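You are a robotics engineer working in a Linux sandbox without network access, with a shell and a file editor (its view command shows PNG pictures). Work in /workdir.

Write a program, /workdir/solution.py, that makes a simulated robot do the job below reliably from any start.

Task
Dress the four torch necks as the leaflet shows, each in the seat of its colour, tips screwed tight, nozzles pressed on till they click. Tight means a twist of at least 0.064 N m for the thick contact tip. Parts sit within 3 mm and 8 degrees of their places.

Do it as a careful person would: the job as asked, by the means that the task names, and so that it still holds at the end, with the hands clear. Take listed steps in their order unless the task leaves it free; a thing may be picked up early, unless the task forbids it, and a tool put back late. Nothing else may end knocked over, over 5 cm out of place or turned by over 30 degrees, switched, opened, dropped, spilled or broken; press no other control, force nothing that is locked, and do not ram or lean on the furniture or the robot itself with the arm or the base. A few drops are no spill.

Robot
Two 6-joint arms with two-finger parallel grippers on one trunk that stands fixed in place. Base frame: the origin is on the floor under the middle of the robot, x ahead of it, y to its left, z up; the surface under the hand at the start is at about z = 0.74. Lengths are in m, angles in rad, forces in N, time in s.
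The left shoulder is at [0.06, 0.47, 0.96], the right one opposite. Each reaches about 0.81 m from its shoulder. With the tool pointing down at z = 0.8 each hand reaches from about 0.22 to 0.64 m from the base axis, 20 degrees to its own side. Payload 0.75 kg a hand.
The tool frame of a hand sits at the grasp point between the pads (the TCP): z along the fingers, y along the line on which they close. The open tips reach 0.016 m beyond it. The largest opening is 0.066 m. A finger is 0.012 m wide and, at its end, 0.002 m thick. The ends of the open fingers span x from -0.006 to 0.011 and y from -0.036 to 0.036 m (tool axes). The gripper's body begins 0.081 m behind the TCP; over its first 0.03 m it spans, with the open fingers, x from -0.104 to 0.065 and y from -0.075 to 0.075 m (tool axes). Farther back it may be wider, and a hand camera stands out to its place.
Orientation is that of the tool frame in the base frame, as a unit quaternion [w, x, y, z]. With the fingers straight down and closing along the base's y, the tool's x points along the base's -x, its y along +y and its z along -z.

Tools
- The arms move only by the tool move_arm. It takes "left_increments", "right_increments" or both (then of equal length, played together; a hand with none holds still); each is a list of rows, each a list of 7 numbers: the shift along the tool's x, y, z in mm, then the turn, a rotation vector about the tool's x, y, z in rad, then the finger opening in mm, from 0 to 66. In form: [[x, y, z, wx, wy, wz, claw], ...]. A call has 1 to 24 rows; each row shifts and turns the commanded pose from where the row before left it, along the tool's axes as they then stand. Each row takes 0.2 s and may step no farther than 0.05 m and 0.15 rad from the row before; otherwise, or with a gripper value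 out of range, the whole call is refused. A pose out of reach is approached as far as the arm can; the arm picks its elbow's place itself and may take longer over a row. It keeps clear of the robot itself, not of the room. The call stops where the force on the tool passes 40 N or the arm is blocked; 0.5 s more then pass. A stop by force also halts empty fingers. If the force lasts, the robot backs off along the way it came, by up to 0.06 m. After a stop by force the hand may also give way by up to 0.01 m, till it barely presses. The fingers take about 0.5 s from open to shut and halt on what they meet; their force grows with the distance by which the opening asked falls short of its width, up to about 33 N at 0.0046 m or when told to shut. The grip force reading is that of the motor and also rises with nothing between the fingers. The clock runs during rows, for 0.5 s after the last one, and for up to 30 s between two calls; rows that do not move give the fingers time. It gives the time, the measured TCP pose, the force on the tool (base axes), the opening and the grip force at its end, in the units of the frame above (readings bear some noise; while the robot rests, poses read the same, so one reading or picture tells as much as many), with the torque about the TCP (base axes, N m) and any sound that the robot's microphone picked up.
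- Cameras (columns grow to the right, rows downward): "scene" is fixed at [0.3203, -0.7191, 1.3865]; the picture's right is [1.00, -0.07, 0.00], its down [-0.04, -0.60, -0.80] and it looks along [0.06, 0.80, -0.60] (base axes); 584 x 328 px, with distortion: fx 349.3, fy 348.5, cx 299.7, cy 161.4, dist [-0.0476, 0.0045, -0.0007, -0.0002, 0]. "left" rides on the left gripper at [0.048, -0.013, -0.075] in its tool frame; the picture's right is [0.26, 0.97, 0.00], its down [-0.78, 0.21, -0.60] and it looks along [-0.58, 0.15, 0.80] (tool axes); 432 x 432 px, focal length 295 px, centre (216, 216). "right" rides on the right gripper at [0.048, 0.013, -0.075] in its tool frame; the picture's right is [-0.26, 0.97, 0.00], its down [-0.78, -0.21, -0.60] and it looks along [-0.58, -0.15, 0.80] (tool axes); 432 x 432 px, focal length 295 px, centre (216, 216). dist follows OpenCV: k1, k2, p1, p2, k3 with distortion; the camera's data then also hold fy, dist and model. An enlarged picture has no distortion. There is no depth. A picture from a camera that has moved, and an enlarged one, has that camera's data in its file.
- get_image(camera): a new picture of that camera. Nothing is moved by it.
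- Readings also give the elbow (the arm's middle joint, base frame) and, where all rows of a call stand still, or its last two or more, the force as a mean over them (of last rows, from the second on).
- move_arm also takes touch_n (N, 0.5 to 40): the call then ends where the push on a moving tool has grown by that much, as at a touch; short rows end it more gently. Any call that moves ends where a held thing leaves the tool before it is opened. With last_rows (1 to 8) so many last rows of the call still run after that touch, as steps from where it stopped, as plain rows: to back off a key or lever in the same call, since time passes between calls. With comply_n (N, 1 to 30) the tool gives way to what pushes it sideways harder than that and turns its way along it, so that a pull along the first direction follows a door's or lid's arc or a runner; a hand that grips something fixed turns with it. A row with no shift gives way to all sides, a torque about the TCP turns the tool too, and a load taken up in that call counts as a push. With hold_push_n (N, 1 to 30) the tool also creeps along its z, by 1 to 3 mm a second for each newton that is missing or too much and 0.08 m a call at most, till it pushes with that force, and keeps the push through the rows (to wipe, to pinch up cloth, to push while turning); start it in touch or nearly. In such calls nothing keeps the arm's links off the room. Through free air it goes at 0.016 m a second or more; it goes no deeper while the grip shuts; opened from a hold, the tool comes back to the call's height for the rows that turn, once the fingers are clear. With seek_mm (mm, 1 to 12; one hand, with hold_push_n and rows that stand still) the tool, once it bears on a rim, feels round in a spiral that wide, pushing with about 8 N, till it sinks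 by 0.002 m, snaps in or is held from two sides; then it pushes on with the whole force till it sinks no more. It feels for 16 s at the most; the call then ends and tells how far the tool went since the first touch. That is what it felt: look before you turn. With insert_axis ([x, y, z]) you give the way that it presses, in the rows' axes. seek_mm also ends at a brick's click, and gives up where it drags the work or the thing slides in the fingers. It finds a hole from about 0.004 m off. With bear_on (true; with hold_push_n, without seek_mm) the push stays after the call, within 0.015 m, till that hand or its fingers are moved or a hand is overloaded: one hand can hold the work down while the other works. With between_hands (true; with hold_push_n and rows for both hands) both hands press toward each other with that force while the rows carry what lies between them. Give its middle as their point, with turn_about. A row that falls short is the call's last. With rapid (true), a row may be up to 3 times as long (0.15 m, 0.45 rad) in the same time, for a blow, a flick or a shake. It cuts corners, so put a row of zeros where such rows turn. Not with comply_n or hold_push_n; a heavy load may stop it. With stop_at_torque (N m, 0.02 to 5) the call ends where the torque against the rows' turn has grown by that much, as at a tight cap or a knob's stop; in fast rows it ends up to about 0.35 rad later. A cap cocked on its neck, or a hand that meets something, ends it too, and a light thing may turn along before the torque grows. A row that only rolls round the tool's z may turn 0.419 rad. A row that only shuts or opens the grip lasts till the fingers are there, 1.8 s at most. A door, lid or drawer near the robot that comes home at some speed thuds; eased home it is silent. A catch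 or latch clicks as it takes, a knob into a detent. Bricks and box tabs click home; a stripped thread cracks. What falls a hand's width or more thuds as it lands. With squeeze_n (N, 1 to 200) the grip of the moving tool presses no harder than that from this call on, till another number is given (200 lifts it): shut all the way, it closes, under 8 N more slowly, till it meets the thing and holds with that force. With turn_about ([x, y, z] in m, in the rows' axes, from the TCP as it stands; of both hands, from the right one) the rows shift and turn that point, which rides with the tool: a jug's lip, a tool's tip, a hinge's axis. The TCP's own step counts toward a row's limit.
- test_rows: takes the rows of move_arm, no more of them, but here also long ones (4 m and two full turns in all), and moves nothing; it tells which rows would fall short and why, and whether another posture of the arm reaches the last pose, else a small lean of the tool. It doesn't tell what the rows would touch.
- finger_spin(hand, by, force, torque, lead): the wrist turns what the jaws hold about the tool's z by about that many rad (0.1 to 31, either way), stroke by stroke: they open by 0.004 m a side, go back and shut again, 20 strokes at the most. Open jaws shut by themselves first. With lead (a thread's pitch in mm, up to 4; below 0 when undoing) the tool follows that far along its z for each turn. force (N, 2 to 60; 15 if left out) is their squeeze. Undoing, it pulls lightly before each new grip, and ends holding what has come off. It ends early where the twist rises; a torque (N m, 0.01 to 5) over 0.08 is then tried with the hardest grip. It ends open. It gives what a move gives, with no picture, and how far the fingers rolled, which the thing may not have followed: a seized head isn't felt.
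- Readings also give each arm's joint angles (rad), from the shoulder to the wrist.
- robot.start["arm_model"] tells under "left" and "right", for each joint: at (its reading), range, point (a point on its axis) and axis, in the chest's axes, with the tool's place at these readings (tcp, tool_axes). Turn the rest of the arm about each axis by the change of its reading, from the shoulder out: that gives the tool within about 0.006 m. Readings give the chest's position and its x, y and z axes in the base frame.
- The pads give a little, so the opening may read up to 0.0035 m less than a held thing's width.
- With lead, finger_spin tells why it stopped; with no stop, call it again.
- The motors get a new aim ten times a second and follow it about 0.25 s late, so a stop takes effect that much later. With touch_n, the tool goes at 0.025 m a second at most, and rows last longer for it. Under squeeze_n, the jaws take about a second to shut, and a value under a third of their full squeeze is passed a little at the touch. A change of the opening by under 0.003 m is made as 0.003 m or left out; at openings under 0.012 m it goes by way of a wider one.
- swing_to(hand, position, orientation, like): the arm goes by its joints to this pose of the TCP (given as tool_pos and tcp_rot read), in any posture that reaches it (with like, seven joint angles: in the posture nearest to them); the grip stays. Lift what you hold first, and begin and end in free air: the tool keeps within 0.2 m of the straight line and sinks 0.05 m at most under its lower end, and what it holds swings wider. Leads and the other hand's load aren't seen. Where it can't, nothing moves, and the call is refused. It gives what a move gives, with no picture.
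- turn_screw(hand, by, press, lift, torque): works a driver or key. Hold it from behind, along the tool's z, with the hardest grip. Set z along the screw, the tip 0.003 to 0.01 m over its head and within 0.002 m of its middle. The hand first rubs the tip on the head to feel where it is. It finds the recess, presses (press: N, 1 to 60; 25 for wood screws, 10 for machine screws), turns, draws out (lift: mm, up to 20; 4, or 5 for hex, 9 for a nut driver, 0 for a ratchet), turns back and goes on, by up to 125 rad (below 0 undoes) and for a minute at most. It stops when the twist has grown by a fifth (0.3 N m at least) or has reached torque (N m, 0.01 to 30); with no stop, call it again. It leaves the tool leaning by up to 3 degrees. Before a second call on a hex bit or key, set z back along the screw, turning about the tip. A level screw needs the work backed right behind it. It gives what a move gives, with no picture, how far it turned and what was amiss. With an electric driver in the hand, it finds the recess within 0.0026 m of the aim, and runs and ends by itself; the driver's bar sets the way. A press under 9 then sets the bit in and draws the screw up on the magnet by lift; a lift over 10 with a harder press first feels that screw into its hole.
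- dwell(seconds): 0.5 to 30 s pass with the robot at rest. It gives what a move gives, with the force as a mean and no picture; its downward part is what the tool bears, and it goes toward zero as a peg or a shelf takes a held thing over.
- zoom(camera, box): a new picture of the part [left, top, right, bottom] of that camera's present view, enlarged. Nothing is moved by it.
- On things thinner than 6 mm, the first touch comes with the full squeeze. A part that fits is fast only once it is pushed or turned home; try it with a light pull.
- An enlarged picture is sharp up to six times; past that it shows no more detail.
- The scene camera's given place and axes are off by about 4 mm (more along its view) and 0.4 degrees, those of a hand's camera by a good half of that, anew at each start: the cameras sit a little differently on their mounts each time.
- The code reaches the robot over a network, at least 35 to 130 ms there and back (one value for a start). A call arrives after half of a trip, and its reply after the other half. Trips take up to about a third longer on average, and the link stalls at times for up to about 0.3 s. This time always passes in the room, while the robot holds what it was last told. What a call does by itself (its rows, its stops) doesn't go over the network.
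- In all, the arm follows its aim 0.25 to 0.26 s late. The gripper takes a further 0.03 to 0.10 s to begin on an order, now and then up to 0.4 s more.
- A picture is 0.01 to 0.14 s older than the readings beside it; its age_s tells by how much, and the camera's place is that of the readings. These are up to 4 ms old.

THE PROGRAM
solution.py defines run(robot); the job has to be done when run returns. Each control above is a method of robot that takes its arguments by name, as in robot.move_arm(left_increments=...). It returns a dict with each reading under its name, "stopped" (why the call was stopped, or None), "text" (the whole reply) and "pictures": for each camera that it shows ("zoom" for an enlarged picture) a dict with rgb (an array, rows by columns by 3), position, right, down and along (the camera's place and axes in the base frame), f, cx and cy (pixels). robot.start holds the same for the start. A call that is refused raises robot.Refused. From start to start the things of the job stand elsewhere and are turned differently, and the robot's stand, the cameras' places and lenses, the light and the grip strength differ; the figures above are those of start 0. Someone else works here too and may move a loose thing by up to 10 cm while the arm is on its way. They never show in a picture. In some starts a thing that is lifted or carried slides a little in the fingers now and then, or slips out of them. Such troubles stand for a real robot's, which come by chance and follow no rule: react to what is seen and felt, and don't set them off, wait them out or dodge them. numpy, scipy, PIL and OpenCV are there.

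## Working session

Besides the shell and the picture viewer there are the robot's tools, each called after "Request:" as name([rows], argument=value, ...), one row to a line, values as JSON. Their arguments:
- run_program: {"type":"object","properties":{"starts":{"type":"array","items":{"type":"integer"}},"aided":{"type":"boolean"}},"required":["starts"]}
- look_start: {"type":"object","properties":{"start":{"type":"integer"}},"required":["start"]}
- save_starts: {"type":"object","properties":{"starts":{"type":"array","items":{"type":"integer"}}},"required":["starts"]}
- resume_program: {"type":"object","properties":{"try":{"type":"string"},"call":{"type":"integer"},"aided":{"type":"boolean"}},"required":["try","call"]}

Start 0 reads:
clock: 0.0
left_tool_pos: [0.456, 0.3173, 1.0022]
left_tcp_rot: [-0.01, 0.001, 1.0, 0.004]
left_ft_force: [0.2, 1.2, -0.1]
left_wrist_torque: [0.03, 0.0, 0.04]
left_opening: 0.0661
left_grip_force: 0.1
left_joint angles: [0.368, 0.246, 0.0, 1.44, -0.002, 1.477, 0.367]
left_elbow: [0.182, 0.423, 1.2361]
right_tool_pos: [0.2776, -0.0798, 1.0559]
right_tcp_rot: [-0.005, -0.003, 1.0, -0.009]
right_ft_force: [0.7, -0.1, 0.5]
right_wrist_torque: [0.0, 0.0, -0.02]
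right_opening: 0.0661
right_grip_force: 0.0
right_joint angles: [1.063, 0.326, 0.0, 1.143, 0.0, 1.693, 1.056]
right_elbow: [0.134, -0.337, 1.225]
chest position: [0.0001, 0.0, 0.9597]
chest axes: [[1.0, 0.0, 0.0], [0.0, 1.0, 0.0], [0.0, 0.0, 1.0]]
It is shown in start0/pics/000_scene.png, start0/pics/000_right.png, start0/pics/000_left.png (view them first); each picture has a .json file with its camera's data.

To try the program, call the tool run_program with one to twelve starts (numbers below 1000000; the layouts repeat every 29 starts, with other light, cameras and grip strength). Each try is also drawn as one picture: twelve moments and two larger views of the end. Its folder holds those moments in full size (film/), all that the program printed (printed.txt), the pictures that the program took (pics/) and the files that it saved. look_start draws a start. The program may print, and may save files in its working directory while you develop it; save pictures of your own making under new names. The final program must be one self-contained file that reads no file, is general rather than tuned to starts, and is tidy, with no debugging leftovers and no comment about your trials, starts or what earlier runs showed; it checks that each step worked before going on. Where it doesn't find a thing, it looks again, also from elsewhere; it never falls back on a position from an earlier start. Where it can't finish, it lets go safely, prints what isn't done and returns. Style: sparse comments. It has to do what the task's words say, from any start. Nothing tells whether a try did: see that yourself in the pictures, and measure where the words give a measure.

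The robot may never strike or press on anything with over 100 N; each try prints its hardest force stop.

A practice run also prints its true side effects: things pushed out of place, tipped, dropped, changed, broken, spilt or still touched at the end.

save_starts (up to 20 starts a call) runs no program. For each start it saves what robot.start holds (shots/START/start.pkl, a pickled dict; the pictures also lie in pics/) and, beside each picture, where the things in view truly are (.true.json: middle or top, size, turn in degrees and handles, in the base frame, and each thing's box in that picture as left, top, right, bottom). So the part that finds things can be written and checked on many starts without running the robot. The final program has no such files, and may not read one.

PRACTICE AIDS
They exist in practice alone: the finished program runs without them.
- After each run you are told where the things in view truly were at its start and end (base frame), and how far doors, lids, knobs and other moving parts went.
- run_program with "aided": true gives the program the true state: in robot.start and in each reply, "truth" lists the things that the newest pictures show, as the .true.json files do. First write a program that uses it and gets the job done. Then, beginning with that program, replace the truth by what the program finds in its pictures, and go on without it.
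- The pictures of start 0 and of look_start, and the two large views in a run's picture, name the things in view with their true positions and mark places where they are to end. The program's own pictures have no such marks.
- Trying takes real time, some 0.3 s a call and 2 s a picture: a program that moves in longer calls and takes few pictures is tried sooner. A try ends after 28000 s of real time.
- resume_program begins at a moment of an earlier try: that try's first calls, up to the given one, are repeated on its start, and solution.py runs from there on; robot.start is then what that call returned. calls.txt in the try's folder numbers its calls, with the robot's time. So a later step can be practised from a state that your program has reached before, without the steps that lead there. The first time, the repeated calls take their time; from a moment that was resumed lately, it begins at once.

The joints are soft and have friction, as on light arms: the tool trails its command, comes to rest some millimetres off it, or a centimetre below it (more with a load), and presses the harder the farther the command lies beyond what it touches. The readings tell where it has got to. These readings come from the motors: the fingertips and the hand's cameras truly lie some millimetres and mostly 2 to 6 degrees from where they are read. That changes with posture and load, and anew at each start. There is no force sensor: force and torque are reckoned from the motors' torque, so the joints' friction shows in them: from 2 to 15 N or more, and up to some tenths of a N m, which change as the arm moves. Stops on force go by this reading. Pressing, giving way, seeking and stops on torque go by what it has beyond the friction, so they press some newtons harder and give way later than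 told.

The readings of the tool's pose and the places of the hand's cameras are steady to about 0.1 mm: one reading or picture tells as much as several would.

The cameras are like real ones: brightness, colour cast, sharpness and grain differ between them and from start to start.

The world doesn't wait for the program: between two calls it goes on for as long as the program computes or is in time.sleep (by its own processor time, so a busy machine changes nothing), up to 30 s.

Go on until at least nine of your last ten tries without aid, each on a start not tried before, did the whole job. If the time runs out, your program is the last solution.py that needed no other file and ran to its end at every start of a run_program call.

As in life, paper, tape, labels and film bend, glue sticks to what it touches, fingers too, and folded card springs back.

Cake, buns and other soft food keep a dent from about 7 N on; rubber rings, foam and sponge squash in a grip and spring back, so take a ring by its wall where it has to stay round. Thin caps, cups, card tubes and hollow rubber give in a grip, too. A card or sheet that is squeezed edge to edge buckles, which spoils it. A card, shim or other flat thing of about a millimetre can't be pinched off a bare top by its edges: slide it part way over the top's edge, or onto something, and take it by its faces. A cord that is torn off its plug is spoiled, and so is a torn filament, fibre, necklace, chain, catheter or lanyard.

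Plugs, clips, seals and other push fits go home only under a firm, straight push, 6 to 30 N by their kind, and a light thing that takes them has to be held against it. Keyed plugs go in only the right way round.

```bash
cd /workdir; ls -laR . | head -50; cat start0/pics/*.json; nproc; free -g; python3 -V
```

```text
.:
total 16
drwxr-xr-x  4 agent agent 4096 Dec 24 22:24 .
drwxr-xr-x 22 root  root  4096 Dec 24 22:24 ..
drwxr-xr-x  2 agent agent 4096 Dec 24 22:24 pics
drwxr-xr-x  3 agent agent 4096 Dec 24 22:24 start0

./pics:
total 8
drwxr-xr-x 2 agent agent 4096 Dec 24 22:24 .
drwxr-xr-x 4 agent agent 4096 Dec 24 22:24 ..

./start0:
total 12
drwxr-xr-x 3 agent agent 4096 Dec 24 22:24 .
drwxr-xr-x 4 agent agent 4096 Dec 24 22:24 ..
drwxr-xr-x 2 agent agent 4096 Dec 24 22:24 pics

./start0/pics:
total 816
drwxr-xr-x 2 agent agent   4096 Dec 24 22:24 .
drwxr-xr-x 3 agent agent   4096 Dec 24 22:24 ..
-rw-r--r-- 1 agent agent    198 Jan  1  1970 000_left.json
-rw-r--r-- 1 agent agent 258900 Jan  1  1970 000_left.png
-rw-r--r-- 1 agent agent    197 Jan  1  1970 000_right.json
-rw-r--r-- 1 agent agent 242808 Jan  1  1970 000_right.png
-rw-r--r-- 1 agent agent    279 Jan  1  1970 000_scene.json
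-rw-r--r-- 1 agent agent 305101 Jan  1  1970 000_scene.png
{"position": [0.4103, 0.3035, 1.0778], "right": [-0.2549, 0.9668, 0.0129], "down": [0.7883, 0.2002, 0.5817], "along": [0.5599, 0.1585, -0.8133], "f": 295.3, "cx": 216.0, "cy": 216.0, "age_s": 0.029}{"position": [0.2311, -0.0663, 1.13], "right": [0.2507, 0.9678, -0.0214], "down": [0.7836, -0.1899, 0.5915], "along": [0.5684, -0.165, -0.806], "f": 295.3, "cx": 216.0, "cy": 216.0, "age_s": 0.017}{"position": [0.3203, -0.7191, 1.3865], "right": [0.9973, -0.0734, 0.0], "down": [-0.0441, -0.5985, -0.7999], "along": [0.0587, 0.7978, -0.6001], "f": 349.3, "cx": 299.7, "cy": 161.4, "fy": 348.5, "dist": [-0.0476, 0.0045, -0.0007, -0.0002, 0], "model": "radial", "age_s": 0.102}2
               total        used        free      shared  buff/cache   available
Mem:               3           0           3           0           0           3
Swap:              0           0           0
Python 3.13.15
```

View /workdir/start0/pics/000_scene.png

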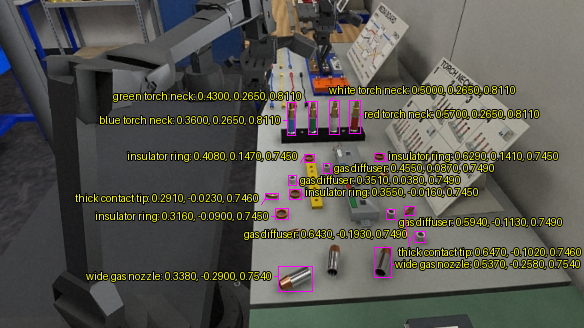

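View /workdir/start0/pics/000_right.png

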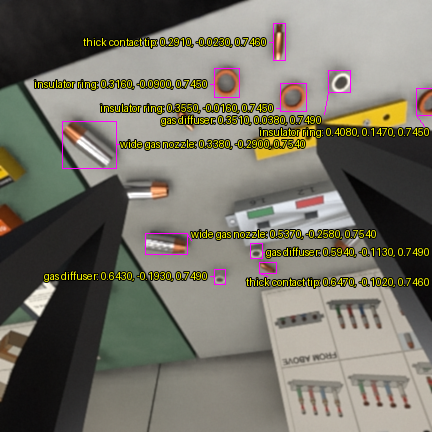

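View /workdir/start0/pics/000_left.png

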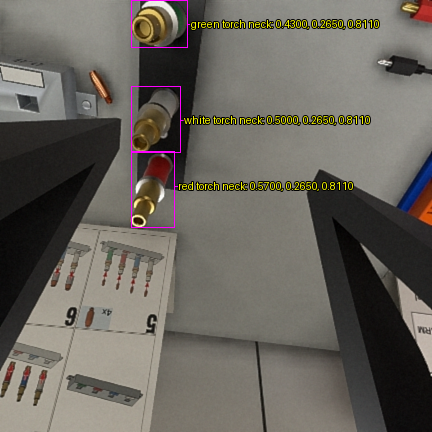

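Request:
save_starts(starts=[0,1,2,3,4,5,6,7,8,9,10,11,12,13,14,15,16,17,18,19])

```text
shots/0: start.pkl, pics/000_scene.true.json, pics/000_right.true.json, pics/000_left.true.json
shots/1: start.pkl, pics/000_scene.true.json, pics/000_right.true.json, pics/000_left.true.json
shots/2: start.pkl, pics/000_scene.true.json, pics/000_right.true.json, pics/000_left.true.json
shots/3: start.pkl, pics/000_scene.true.json, pics/000_right.true.json, pics/000_left.true.json
shots/4: start.pkl, pics/000_scene.true.json, pics/000_right.true.json, pics/000_left.true.json
shots/5: start.pkl, pics/000_scene.true.json, pics/000_right.true.json, pics/000_left.true.json
shots/6: start.pkl, pics/000_scene.true.json, pics/000_right.true.json, pics/000_left.true.json
shots/7: start.pkl, pics/000_scene.true.json, pics/000_right.true.json, pics/000_left.true.json
shots/8: start.pkl, pics/000_scene.true.json, pics/000_right.true.json, pics/000_left.true.json
shots/9: start.pkl, pics/000_scene.true.json, pics/000_right.true.json, pics/000_left.true.json
shots/10: start.pkl, pics/000_scene.true.json, pics/000_right.true.json, pics/000_left.true.json
shots/11: start.pkl, pics/000_scene.true.json, pics/000_right.true.json, pics/000_left.true.json
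shots/12: start.pkl, pics/000_scene.true.json, pics/000_right.true.json, pics/000_left.true.json
shots/13: start.pkl, pics/000_scene.true.json, pics/000_right.true.json, pics/000_left.true.json
shots/14: start.pkl, pics/000_scene.true.json, pics/000_right.true.json, pics/000_left.true.json
shots/15: start.pkl, pics/000_scene.true.json, pics/000_right.true.json, pics/000_left.true.json
shots/16: start.pkl, pics/000_scene.true.json, pics/000_right.true.json, pics/000_left.true.json
shots/17: start.pkl, pics/000_scene.true.json, pics/000_right.true.json, pics/000_left.true.json
shots/18: start.pkl, pics/000_scene.true.json, pics/000_right.true.json, pics/000_left.true.json
shots/19: start.pkl, pics/000_scene.true.json, pics/000_right.true.json, pics/000_left.true.json
```

Request:
look_start(start=1)

```text
clock: 0.0
left_tool_pos: [0.4055, 0.3188, 1.0548]
left_tcp_rot: [-0.01, 0.001, 1.0, 0.005]
left_ft_force: [-0.4, -0.3, 0.0]
left_wrist_torque: [-0.02, 0.02, 0.01]
left_opening: 0.066
left_grip_force: 0.0
left_joint angles: [0.412, 0.075, 0.0, 1.497, 0.0, 1.592, 0.41]
left_elbow: [0.1348, 0.437, 1.255]
right_tool_pos: [0.2845, -0.0438, 1.054]
right_tcp_rot: [-0.005, -0.004, 1.0, -0.01]
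right_ft_force: [0.5, 0.1, 0.4]
right_wrist_torque: [-0.02, 0.05, -0.03]
right_opening: 0.066
right_grip_force: 0.1
right_joint angles: [1.086, 0.48, 0.0, 0.908, 0.0, 1.777, 1.077]
right_elbow: [0.1489, -0.301, 1.1988]
chest position: [0.0, -0.0, 0.9601]
chest axes: [[1.0, 0.0004, 0.0], [-0.0004, 1.0, 0.0], [0.0, 0.0, 1.0]]
pictures: runs/002_start1/pics/000_scene.png, runs/002_start1/pics/000_right.png, runs/002_start1/pics/000_left.png
```

```bash
cd /workdir; ls shots/0 shots/0/pics; cat shots/0/pics/000_scene.true.json; echo; python3 -c "
import pickle
d=pickle.load(open('shots/0/start.pkl','rb'))
for k,v in d.items():
    if k=='pictures':
        for c,p in v.items(): print(c,{a:(b if a!='rgb' else b.shape) for a,b in p.items()})
    else: print(k,':',v)
"
```

```text
shots/0:
pics
start.pkl

shots/0/pics:
000_left.json
000_left.png
000_left.true.json
000_right.json
000_right.png
000_right.true.json
000_scene.json
000_scene.png
000_scene.true.json
{"time_s": 0.0, "things": [{"name": "white torch neck", "centre": [0.5, 0.265, 0.811], "size": [0.028, 0.028, 0.134], "yaw": -70.0, "tilt": 0, "foot_top_z": [0.744, 0.878], "box": [329, 100, 339, 134]}, {"name": "insulator ring", "centre": [0.629, 0.141, 0.745], "size": [0.03, 0.03, 0.01], "yaw": 88.0, "tilt": 0, "foot_top_z": [0.74, 0.75], "box": [374, 153, 384, 161]}, {"name": "gas diffuser", "centre": [0.594, -0.113, 0.749], "size": [0.02, 0.02, 0.019], "yaw": -132.0, "tilt": 0, "foot_top_z": [0.74, 0.759], "box": [386, 209, 395, 219]}, {"name": "blue torch neck", "centre": [0.36, 0.265, 0.811], "size": [0.028, 0.028, 0.134], "yaw": -125.0, "tilt": 0, "foot_top_z": [0.744, 0.878], "box": [287, 102, 295, 135]}, {"name": "insulator ring", "centre": [0.316, -0.09, 0.745], "size": [0.03, 0.03, 0.01], "yaw": -31.0, "tilt":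 0, "foot_top_z": [0.74, 0.75], "box": [275, 208, 288, 219]}, {"name": "gas diffuser", "centre": [0.351, 0.038, 0.749], "size": [0.02, 0.02, 0.019], "yaw": -39.0, "tilt": 0, "foot_top_z": [0.74, 0.759], "box": [288, 175, 296, 185]}, {"name": "red torch neck", "centre": [0.57, 0.265, 0.811], "size": [0.028, 0.028, 0.134], "yaw": -30.0, "tilt": 0, "foot_top_z": [0.744, 0.878], "box": [349, 100, 360, 133]}, {"name": "insulator ring", "centre": [0.355, -0.016, 0.745], "size": [0.03, 0.03, 0.01], "yaw": -119.0, "tilt": 0, "foot_top_z": [0.74, 0.75], "box": [289, 189, 301, 199]}, {"name": "gas diffuser", "centre": [0.455, 0.087, 0.749], "size": [0.02, 0.02, 0.019], "yaw": -87.0, "tilt": 0, "foot_top_z": [0.74, 0.759], "box": [323, 163, 330, 173]}, {"name": "green torch neck", "centre": [0.43, 0.265, 0.811], "size": [0.028, 0.028, 0.134], "yaw": -90.0, "tilt": 0, "foot_top_z": [0.744, 0.878], "box": [308, 101, 317, 134]}, {"name": "insulator ring", "centre": [0.408, 0.147, 0.745], "size": [0.03, 0.03, 0.01], "yaw": -70.0, "tilt": 0, "foot_top_z": [0.74, 0.75], "box": [304, 154, 314, 162]}, {"name": "gas diffuser", "centre": [0.643, -0.193, 0.749], "size": [0.02, 0.02, 0.019], "yaw": 53.0, "tilt": 0, "foot_top_z": [0.74, 0.759], "box": [414, 231, 425, 242]}, {"name": "thick contact tip", "centre": [0.647, -0.102, 0.746], "size": [0.012, 0.012, 0.034], "yaw": -142.0, "tilt": 90, "foot_top_z": [0.74, 0.752], "box": [404, 206, 414, 215]}, {"name": "wide gas nozzle", "centre": [0.537, -0.258, 0.754], "size": [0.028, 0.028, 0.067], "yaw": -117.0, "tilt": 90, "foot_top_z": [0.74, 0.768], "box": [374, 247, 391, 277]}, {"name": "thick contact tip", "centre": [0.291, -0.023, 0.746], "size": [0.012, 0.012, 0.034], "yaw": -13.0, "tilt": 90, "foot_top_z": [0.74, 0.752], "box": [265, 193, 278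, 199]}, {"name": "wide gas nozzle", "centre": [0.338, -0.29, 0.754], "size": [0.028, 0.028, 0.067], "yaw": 27.0, "tilt": 90, "foot_top_z": [0.74, 0.768], "box": [278, 266, 312, 291]}]}
stopped : None
text : clock: 0.0
left_tool_pos: [0.456, 0.3173, 1.0022]
left_tcp_rot: [-0.01, 0.001, 1.0, 0.004]
left_ft_force: [0.2, 1.2, -0.1]
left_wrist_torque: [0.03, 0.0, 0.04]
left_opening: 0.0661
left_grip_force: 0.1
left_joint angles: [0.368, 0.246, 0.0, 1.44, -0.002, 1.477, 0.367]
left_elbow: [0.182, 0.423, 1.2361]
right_tool_pos: [0.2776, -0.0798, 1.0559]
right_tcp_rot: [-0.005, -0.003, 1.0, -0.009]
right_ft_force: [0.7, -0.1, 0.5]
right_wrist_torque: [0.0, 0.0, -0.02]
right_opening: 0.0661
right_grip_force: 0.0
right_joint angles: [1.063, 0.326, 0.0, 1.143, 0.0, 1.693, 1.056]
right_elbow: [0.134, -0.337, 1.225]
chest position: [0.0001, 0.0, 0.9597]
chest axes: [[1.0, 0.0, 0.0], [0.0, 1.0, 0.0], [0.0, 0.0, 1.0]]
clock : 0.0
left_tool_pos : [0.456, 0.3173, 1.0022]
left_tcp_rot : [-0.01, 0.001, 1.0, 0.004]
left_ft_force : [0.2, 1.2, -0.1]
left_wrist_torque : [0.03, 0.0, 0.04]
left_opening : 0.0661
left_grip_force : 0.1
left_joint angles : [0.368, 0.246, 0.0, 1.44, -0.002, 1.477, 0.367]
left_elbow : [0.182, 0.423, 1.2361]
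right_tool_pos : [0.2776, -0.0798, 1.0559]
right_tcp_rot : [-0.005, -0.003, 1.0, -0.009]
right_ft_force : [0.7, -0.1, 0.5]
right_wrist_torque : [0.0, 0.0, -0.02]
right_opening : 0.0661
right_grip_force : 0.0
right_joint angles : [1.063, 0.326, 0.0, 1.143, 0.0, 1.693, 1.056]
right_elbow : [0.134, -0.337, 1.225]
chest position : [0.0001, 0.0, 0.9597]
chest axes : [[1.0, 0.0, 0.0], [0.0, 1.0, 0.0], [0.0, 0.0, 1.0]]
scene {'position': array([ 0.3203, -0.7191,  1.3865]), 'right': array([ 0.9973, -0.0734,  0.    ]), 'down': array([-0.0441, -0.5985, -0.7999]), 'along': array([ 0.0587,  0.7978, -0.6001]), 'f': 349.3, 'cx': 299.7, 'cy': 161.4, 'fy': 348.5, 'dist': array([-0.0476,  0.0045, -0.0007, -0.0002,  0.    ]), 'model': 'radial', 'age_s': 0.102, 'rgb': (328, 584, 3)}
right {'position': array([ 0.2311, -0.0663,  1.13  ]), 'right': array([ 0.2507,  0.9678, -0.0214]), 'down': array([ 0.7836, -0.1899,  0.5915]), 'along': array([ 0.5684, -0.165 , -0.806 ]), 'f': 295.3, 'cx': 216.0, 'cy': 216.0, 'age_s': 0.017, 'rgb': (432, 432, 3)}
left {'position': array([0.4103, 0.3035, 1.0778]), 'right': array([-0.2549,  0.9668,  0.0129]), 'down': array([0.7883, 0.2002, 0.5817]), 'along': array([ 0.5599,  0.1585, -0.8133]), 'f': 295.3, 'cx': 216.0, 'cy': 216.0, 'age_s': 0.029, 'rgb': (432, 432, 3)}
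arm_model : {'left': {'at': [0.36861, 0.24592, 0.0, 1.44042, -0.00105, 1.47707, 0.36669], 'range': [[-3.05433, 3.05433], [-1.81514, 1.22173], [0.0, 0.0], [0.03491, 3.10669], [-3.05433, 3.05433], [-1.8326, 2.19911], [-3.05433, 3.05433]], 'point': [[0.06, 0.47, -0.0481], [0.06, 0.47, 0.0], [0.06, 0.47, 0.0], [0.182, 0.4229, 0.2765], [0.3673, 0.3513, 0.2534], [0.46, 0.3155, 0.2419], [0.4579, 0.3164, 0.1372]], 'axis': [[0.0, 0.0, -1.0], [0.3603, 0.9328, 0.0], [0.0, 0.0, 0.0], [0.3603, 0.9328, 0.0], [-0.9266, 0.3579, 0.1153], [0.3604, 0.9328, 0.001], [0.0201, -0.0089, 0.9998]], 'slides': [False, False, False, False, False, False, False], 'tcp': [0.4561, 0.3173, 0.0422], 'tool_axes': [[-0.9998, 0.0011, 0.0193], [0.0013, 1.0, 0.0088], [-0.0193, 0.0089, -0.9998]]}, 'right': {'at': [1.06203, 0.32603, 0.0, 1.14354, 0.00035, 1.69314, 1.0561], 'range': [[-3.05433, 3.05433], [-1.81514, 1.22173], [0.0, 0.0], [0.03491, 3.10669], [-3.05433, 3.05433], [-1.8326, 2.19911], [-3.05433, 3.05433]], 'point': [[0.06, -0.47, -0.048], [0.06, -0.47, 0.0], [0.06, -0.47, 0.0], [0.1343, -0.3368, 0.2651], [0.2312, -0.163, 0.2854], [0.2796, -0.0761, 0.2955], [0.2785, -0.0781, 0.1908]], 'axis': [[0.0, 0.0, 1.0], [-0.8734, 0.487, 0.0], [0.0, 0.0, 0.0], [-0.8734, 0.487, 0.0], [0.4845, 0.8689, 0.1011], [-0.8734, 0.487, 0.0004], [-0.0106, -0.0182, -0.9998]], 'slides': [False, False, False, False, False, False, False], 'tcp': [0.2776, -0.0798, 0.0958], 'tool_axes': [[-0.9999, -0.0051, 0.0099], [-0.0053, 0.9998, -0.0181], [-0.0098, -0.0182, -0.9998]]}}
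```

View /workdir/runs/002_start1/pics/000_scene.png

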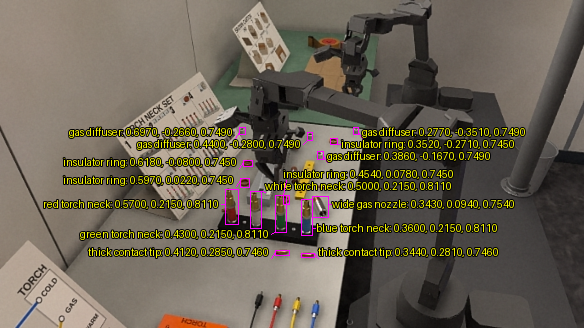

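```bash
cd /workdir; mkdir -p v; cat > mont.py <<'E'
import pickle,sys,numpy as np,cv2
def mont(ims,cols):
    h=max(i.shape[0] for i in ims);w=max(i.shape[1] for i in ims)
    rows=(len(ims)+cols-1)//cols
    o=np.zeros((rows*h,cols*w,3),np.uint8)
    for k,i in enumerate(ims): o[k//cols*h:k//cols*h+i.shape[0],k%cols*w:k%cols*w+i.shape[1]]=i
    return o
if __name__=='__main__':
    for g in range(2):
        ims=[]
        for s in range(g*10,g*10+10):
            d=pickle.load(open(f'shots/{s}/start.pkl','rb'))
            im=d['pictures']['scene']['rgb'][...,::-1].copy()
            cv2.putText(im,str(s),(5,20),0,0.7,(0,255,255),2)
            ims.append(im)
            print(s,d['pictures']['scene']['position'],d['left_tool_pos'],d['right_tool_pos'],d['chest position'],d['pictures']['scene']['rgb'].shape,d['pictures']['left']['f'],d['pictures']['left']['rgb'].shape, d['pictures']['left'].get('dist'))
        cv2.imwrite(f'v/scenes{g}.png',mont(ims,3))
E
python3 mont.py
cat > solution.py <<'E'
import numpy as np, pickle
def run(robot):
    out=[]
    for box in ([380,50,540,210],[410,60,480,130],[450,90,530,170],[385,100,465,180],[420,130,500,215],[270,90,380,150],[260,140,430,300]):
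        r=robot.zoom(camera='scene',box=box)
        print(r['text']); print({k:(v if k!='rgb' else v.shape) for k,v in r['pictures']['zoom'].items()})
    r=robot.zoom(camera='right',box=[250,260,432,432])
    r=robot.zoom(camera='left',box=[0,220,212,432])
    r=robot.zoom(camera='left',box=[50,0,280,230])
    r=robot.get_image(camera='left'); print(r['text'], r.keys())
    print(robot.start.get('truth'))
    print([a for a in dir(robot) if not a.startswith('_')])
E
```

```text
0 [ 0.3203 -0.7191  1.3865] [0.456, 0.3173, 1.0022] [0.2776, -0.0798, 1.0559] [0.0001, 0.0, 0.9597] (328, 584, 3) 295.3 (432, 432, 3) None
1 [0.2125 1.0295 1.6019] [0.4055, 0.3188, 1.0548] [0.2845, -0.0438, 1.054] [0.0, -0.0, 0.9601] (328, 584, 3) 295.3 (432, 432, 3) None
2 [0.3222 0.7015 1.3573] [0.363, 0.2715, 1.0797] [0.3484, -0.0419, 0.9564] [0.0, -0.0001, 0.96] (328, 584, 3) 295.3 (432, 432, 3) None
3 [ 0.3197 -0.6591  1.4647] [0.3928, 0.258, 1.0613] [0.3437, -0.0741, 1.0188] [-0.0001, 0.0001, 0.96] (328, 584, 3) 295.3 (432, 432, 3) None
4 [0.184  0.1019 1.7502] [0.3514, -0.0062, 0.9554] [0.3718, -0.4002, 1.053] [-0.0, -0.0001, 0.9598] (328, 584, 3) 295.3 (432, 432, 3) None
5 [0.2011 0.1431 1.754 ] [0.3472, 0.4002, 0.9886] [0.2872, -0.0046, 1.0431] [-0.0, -0.0, 0.9599] (328, 584, 3) 295.3 (432, 432, 3) None
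6 [-0.2198  1.3348  1.8298] [0.4492, 0.3616, 1.045] [0.3498, -0.0304, 0.9899] [-0.0001, -0.0001, 0.9601] (328, 584, 3) 295.3 (432, 432, 3) None
7 [ 0.1224 -0.7102  1.4134] [0.3674, 0.1982, 0.9835] [0.2718, -0.0974, 1.0564] [-0.0, -0.0002, 0.9598] (328, 584, 3) 295.3 (432, 432, 3) None
8 [-0.008   0.4878  1.6838] [0.4295, 0.3805, 1.0482] [0.2873, -0.0071, 1.0459] [-0.0001, 0.0, 0.96] (328, 584, 3) 295.3 (432, 432, 3) None
9 [ 0.2358 -0.7063  1.5604] [0.2828, 0.0617, 1.0391] [0.3458, -0.2355, 1.088] [-0.0, 0.0001, 0.96] (328, 584, 3) 295.3 (432, 432, 3) None
10 [0.0548 0.0176 1.784 ] [0.3883, 0.3592, 1.0441] [0.3503, -0.0143, 0.9553] [0.0, -0.0001, 0.96] (328, 584, 3) 295.3 (432, 432, 3) None
11 [ 0.0926 -1.0961  1.7078] [0.2706, 0.1045, 1.0766] [0.305, -0.1796, 1.0741] [-0.0, -0.0003, 0.96] (328, 584, 3) 295.3 (432, 432, 3) None
12 [0.1224 0.6965 1.3749] [0.331, 0.125, 1.0458] [0.3158, -0.1591, 1.0285] [-0.0001, 0.0001, 0.96] (328, 584, 3) 295.3 (432, 432, 3) None
13 [-0.1063  0.0708  2.0605] [0.4126, 0.2997, 0.9954] [0.3453, -0.0672, 0.9826] [-0.0, 0.0001, 0.96] (328, 584, 3) 295.3 (432, 432, 3) None
14 [0.1621 0.793  1.8664] [0.3402, 0.2443, 1.082] [0.3515, -0.01, 0.9946] [0.0001, -0.0001, 0.96] (328, 584, 3) 295.3 (432, 432, 3) None
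15 [ 0.2043 -0.719   1.344 ] [0.3711, 0.1925, 1.0181] [0.3294, -0.1265, 1.0001] [-0.0002, -0.0001, 0.9602] (328, 584, 3) 295.3 (432, 432, 3) None
16 [0.1065 0.6301 1.5217] [0.2616, 0.1251, 1.0732] [0.3383, -0.1, 1.0111] [0.0002, -0.0, 0.96] (328, 584, 3) 295.3 (432, 432, 3) None
17 [0.1788 0.6267 1.3854] [0.3455, 0.0682, 1.0072] [0.3926, -0.299, 1.0379] [-0.0, -0.0001, 0.9601] (328, 584, 3) 295.3 (432, 432, 3) None
18 [ 0.1435 -0.6542  1.5187] [0.3373, 0.1041, 0.984] [0.4161, -0.2657, 0.9871] [-0.0, 0.0001, 0.9599] (328, 584, 3) 295.3 (432, 432, 3) None
19 [ 0.1839 -0.2543  1.7294] [0.3498, 0.0424, 0.9828] [0.4493, -0.3916, 1.0143] [-0.0001, 0.0, 0.9599] (328, 584, 3) 295.3 (432, 432, 3) None
```

View /workdir/v/scenes0.png

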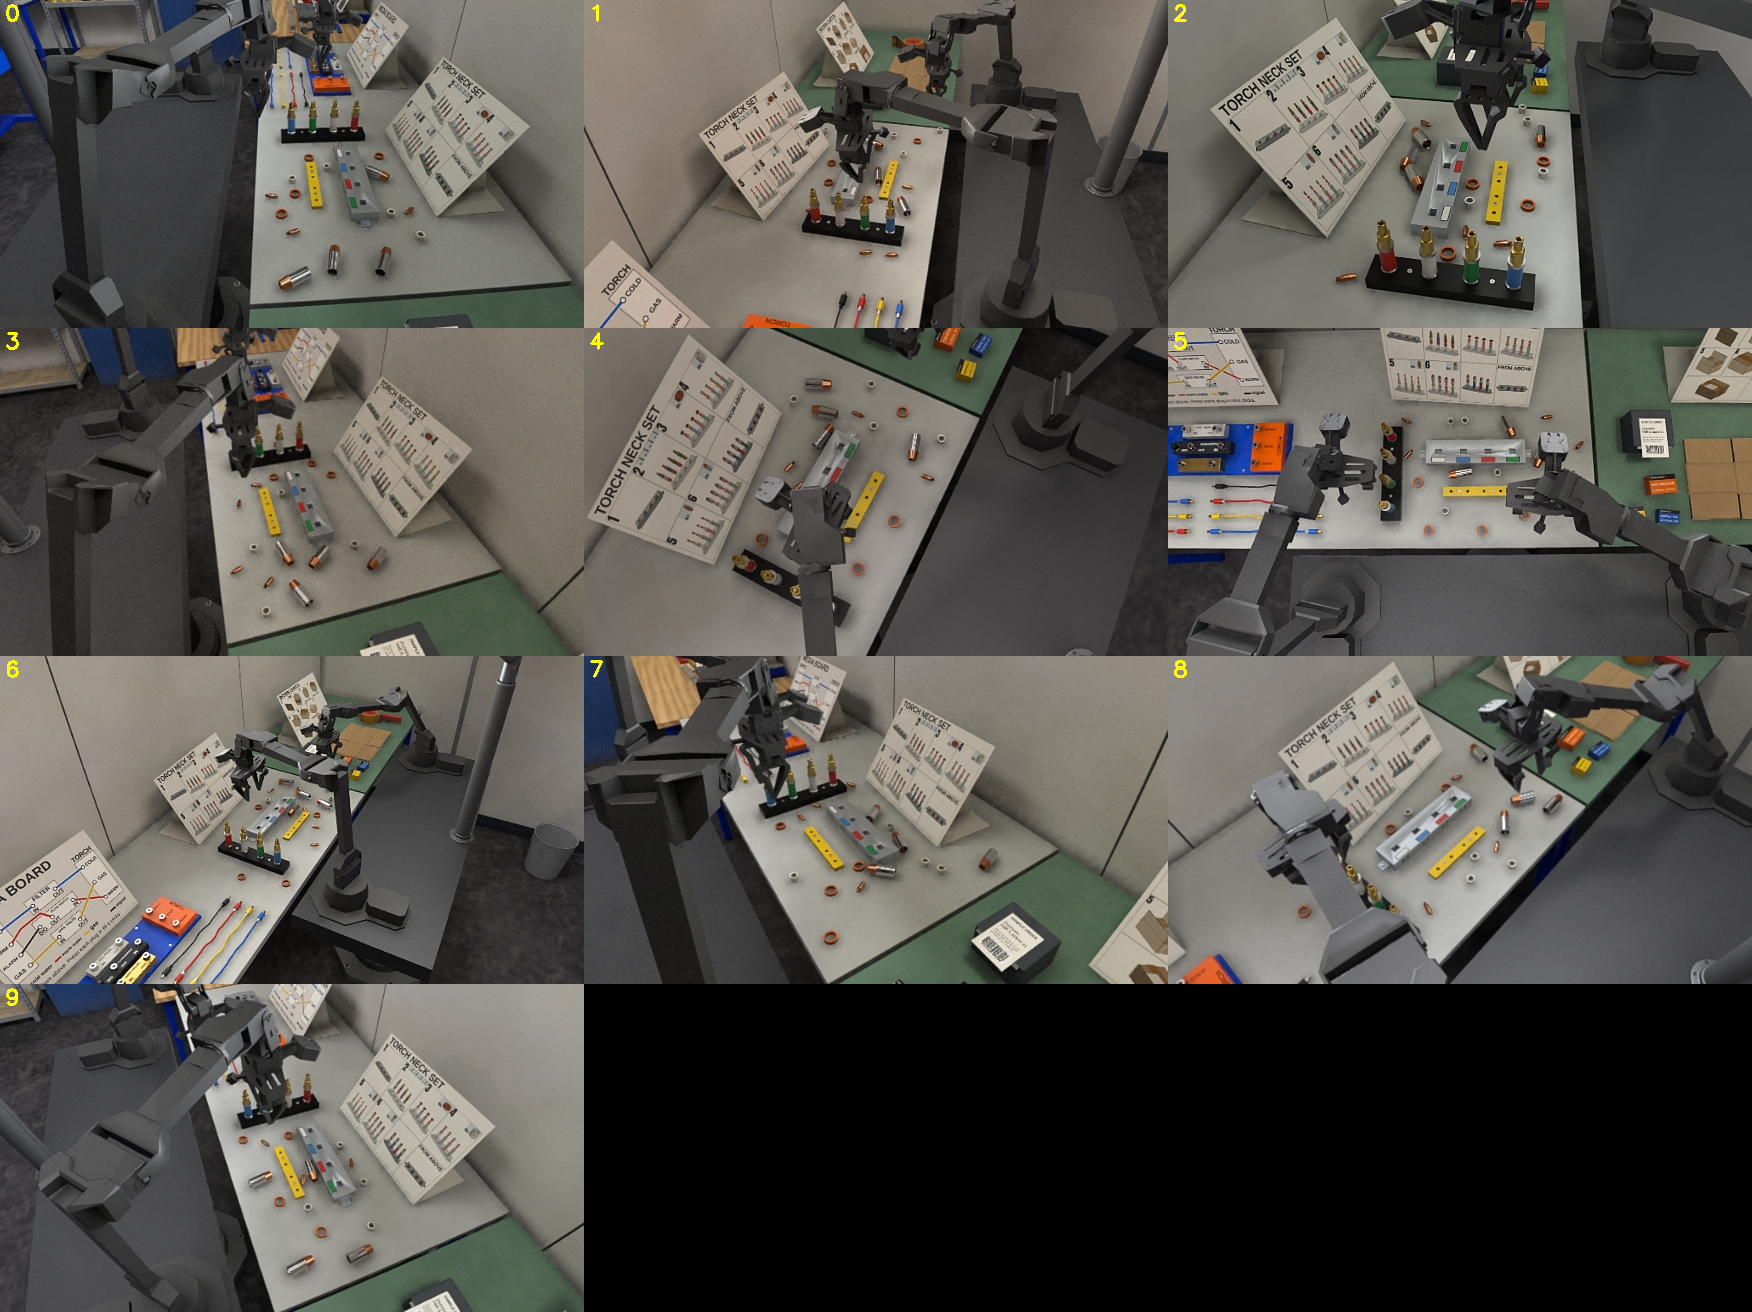

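Request:
run_program(starts=[0], aided=true)

```text
start 0: the program ran to its end; ended at 1 s after 11 calls; force stops 0; side effects: none; picture: runs/003_start0/film.png
truly, at the start (base frame, m): white torch neck middle [0.5, 0.265, 0.811], turned -70.0 degrees; insulator ring middle [0.629, 0.141, 0.745], turned 88.0 degrees; gas diffuser middle [0.594, -0.113, 0.749], turned -132.0 degrees; blue torch neck middle [0.36, 0.265, 0.811], turned -125.0 degrees; insulator ring middle [0.316, -0.09, 0.745], turned -31.0 degrees; gas diffuser middle [0.351, 0.038, 0.749], turned -39.0 degrees; red torch neck middle [0.57, 0.265, 0.811], turned -30.0 degrees; insulator ring middle [0.355, -0.016, 0.745], turned -119.0 degrees; gas diffuser middle [0.455, 0.087, 0.749], turned -87.0 degrees; green torch neck middle [0.43, 0.265, 0.811], turned -90.0 degrees; insulator ring middle [0.408, 0.147, 0.745], turned -70.0 degrees; gas diffuser middle [0.643, -0.193, 0.749], turned 53.0 degrees; thick contact tip middle [0.647, -0.102, 0.746], turned -142.0 degrees; wide gas nozzle middle [0.537, -0.258, 0.754], turned -117.0 degrees; thick contact tip middle [0.291, -0.023, 0.746], turned -13.0 degrees; wide gas nozzle middle [0.338, -0.29, 0.754], turned 27.0 degrees
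truly, at the end (base frame, m): white torch neck middle [0.5, 0.265, 0.811], turned -70.0 degrees; insulator ring middle [0.629, 0.141, 0.745], turned 88.0 degrees; gas diffuser middle [0.594, -0.113, 0.749], turned -132.0 degrees; blue torch neck middle [0.36, 0.265, 0.811], turned -125.0 degrees; insulator ring middle [0.316, -0.09, 0.745], turned -31.0 degrees; gas diffuser middle [0.351, 0.038, 0.749], turned -39.0 degrees; red torch neck middle [0.57, 0.265, 0.811], turned -30.0 degrees; insulator ring middle [0.355, -0.016, 0.745], turned -119.0 degrees; gas diffuser middle [0.455, 0.087, 0.749], turned -87.0 degrees; green torch neck middle [0.43, 0.265, 0.811], turned -90.0 degrees; insulator ring middle [0.408, 0.147, 0.745], turned -70.0 degrees; gas diffuser middle [0.643, -0.193, 0.749], turned 53.0 degrees; thick contact tip middle [0.647, -0.102, 0.746], turned -142.0 degrees; wide gas nozzle middle [0.537, -0.258, 0.754], turned -117.0 degrees; thick contact tip middle [0.291, -0.023, 0.746], turned -13.0 degrees; wide gas nozzle middle [0.338, -0.29, 0.754], turned 27.0 degrees
.6001]), 'f': 702.6, 'cx': 199.1, 'cy': 43.3, 'age_s': 0.07, 'rgb': (327, 584, 3)}
taken dict_keys(['stopped', 'text', 'taken', 'truth', 'pictures'])
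[{'name': 'white torch neck', 'centre': [0.5, 0.265, 0.811], 'size': [0.028, 0.028, 0.134], 'yaw': -70.0, 'tilt': 0, 'foot_top_z': [0.744, 0.878]}, {'name': 'insulator ring', 'centre': [0.629, 0.141, 0.745], 'size': [0.03, 0.03, 0.01], 'yaw': 88.0, 'tilt': 0, 'foot_top_z': [0.74, 0.75]}, {'name': 'gas diffuser', 'centre': [0.594, -0.113, 0.749], 'size': [0.02, 0.02, 0.019], 'yaw': -132.0, 'tilt': 0, 'foot_top_z': [0.74, 0.759]}, {'name': 'blue torch neck', 'centre': [0.36, 0.265, 0.811], 'size': [0.028, 0.028, 0.134], 'yaw': -125.0, 'tilt': 0, 'foot_top_z': [0.744, 0.878]}, {'name': 'insulator ring', 'centre': [0.316, -0.09, 0.745], 'size': [0.03, 0.03, 0.01], 'yaw': -31.0, 'tilt': 0, 'foot_top_z': [0.74, 0.75]}, {'name': 'gas diffuser', 'centre': [0.351, 0.038, 0.749], 'size': [0.02, 0.02, 0.019], 'yaw': -39.0, 'tilt': 0, 'foot_top_z': [0.74, 0.759]}, {'name': 'red torch neck', 'centre': [0.57, 0.265, 0.811], 'size': [0.028, 0.028, 0.134], 'yaw': -30.0, 'tilt': 0, 'foot_top_z': [0.744, 0.878]}, {'name': 'insulator ring', 'centre': [0.355, -0.016, 0.745], 'size': [0.03, 0.03, 0.01], 'yaw': -119.0, 'tilt': 0, 'foot_top_z': [0.74, 0.75]}, {'name': 'gas diffuser', 'centre': [0.455, 0.087, 0.749], 'size': [0.02, 0.02, 0.019], 'yaw': -87.0, 'tilt': 0, 'foot_top_z': [0.74, 0.759]}, {'name': 'green torch neck', 'centre': [0.43, 0.265, 0.811], 'size': [0.028, 0.028, 0.134], 'yaw': -90.0, 'tilt': 0, 'foot_top_z': [0.744, 0.878]}, {'name': 'insulator ring', 'centre': [0.408, 0.147, 0.745], 'size': [0.03, 0.03, 0.01], 'yaw': -70.0, 'tilt': 0, 'foot_top_z': [0.74, 0.75]}, {'name': 'gas diffuser', 'centre': [0.643, -0.193, 0.749], 'size': [0.02, 0.02, 0.019], 'yaw': 53.0, 'tilt': 0, 'foot_top_z': [0.74, 0.759]}, {'name': 'thick contact tip', 'centre': [0.647, -0.102, 0.746], 'size':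 [0.012, 0.012, 0.034], 'yaw': -142.0, 'tilt': 90, 'foot_top_z': [0.74, 0.752]}, {'name': 'wide gas nozzle', 'centre': [0.537, -0.258, 0.754], 'size': [0.028, 0.028, 0.067], 'yaw': -117.0, 'tilt': 90, 'foot_top_z': [0.74, 0.768]}, {'name': 'thick contact tip', 'centre': [0.291, -0.023, 0.746], 'size': [0.012, 0.012, 0.034], 'yaw': -13.0, 'tilt': 90, 'foot_top_z': [0.74, 0.752]}, {'name': 'wide gas nozzle', 'centre': [0.338, -0.29, 0.754], 'size': [0.028, 0.028, 0.067], 'yaw': 27.0, 'tilt': 90, 'foot_top_z': [0.74, 0.768]}]
['Refused', 'start']
```

```bash
cd /workdir; ls runs/003_start0 runs/003_start0/pics; cat runs/003_start0/calls.txt; head -c 1500 runs/003_start0/printed.txt
```

```text
runs/003_start0:
calls.txt
film
film.png
pics
printed.txt
solution.py

runs/003_start0/pics:
000_left.json
000_left.png
000_right.json
000_right.png
000_scene.json
000_scene.png
001_zoom.json
001_zoom.png
002_zoom.json
002_zoom.png
003_zoom.json
003_zoom.png
004_zoom.json
004_zoom.png
005_zoom.json
005_zoom.png
006_zoom.json
006_zoom.png
007_zoom.json
007_zoom.png
008_zoom.json
008_zoom.png
009_zoom.json
009_zoom.png
010_zoom.json
010_zoom.png
011_left.json
011_left.png
1 0.1 s zoom
2 0.1 s zoom
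3 0.1 s zoom
4 0.2 s zoom
5 0.2 s zoom
6 0.3 s zoom
7 0.4 s zoom
8 0.4 s zoom
9 0.5 s zoom
10 0.5 s zoom
11 0.6 s get_image
1.99 times; it has an f, cx and cy of its own
{'position': array([ 0.3203, -0.7191,  1.3865]), 'right': array([ 0.9973, -0.0734,  0.    ]), 'down': array([-0.0441, -0.5985, -0.7999]), 'along': array([ 0.0587,  0.7978, -0.6001]), 'f': 694.5, 'cx': -33.9, 'cy': 227.7, 'age_s': 0.085, 'rgb': (327, 584, 3)}
4.57 times; it has an f, cx and cy of its own
{'position': array([ 0.3203, -0.7191,  1.3865]), 'right': array([ 0.9973, -0.0734,  0.    ]), 'down': array([-0.0441, -0.5985, -0.7999]), 'along': array([ 0.0587,  0.7978, -0.6001]), 'f': 1594.6, 'cx': -379.5, 'cy': 471.4, 'age_s': 0.125, 'rgb': (327, 584, 3)}
3.99 times; it has an f, cx and cy of its own
{'position': array([ 0.3203, -0.7191,  1.3865]), 'right': array([ 0.9973, -0.0734,  0.    ]), 'down': array([-0.0441, -0.5985, -0.7999]), 'along': array([ 0.0587,  0.7978, -0.6001]), 'f': 1393.4, 'cx': -480.9, 'cy': 291.4, 'age_s': 0.118, 'rgb': (327, 584, 3)}
4.04 times; it has an f, cx and cy of its own
{'position': array([ 0.3203, -0.7191,  1.3865]), 'right': array([ 0.9973, -0.0734,  0.    ]), 'down': array([-0.0441, -0.5985, -0.7999]), 'along': array([ 0.0587,  0.7978, -0.6001]), 'f': 1409.9, 'cx': -218.5, 'cy': 251.0, 'age_s': 0.101, 'rgb': (327, 584, 3)}
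3.78 times; it has an f, cx and cy of its own
{'position': array([ 0.3203, -0.7191,  1.3865]), 'right': array([ 0.9973, -0.0734,  0.    ]), 'down': array([-0.0441, -0.5985, -0.7999]), 'along': array([ 0.0587,  0.7978, -0.6001]), 'f': 1319.2, 'cx': -321.6, 'cy': 120.5, 'age_
```

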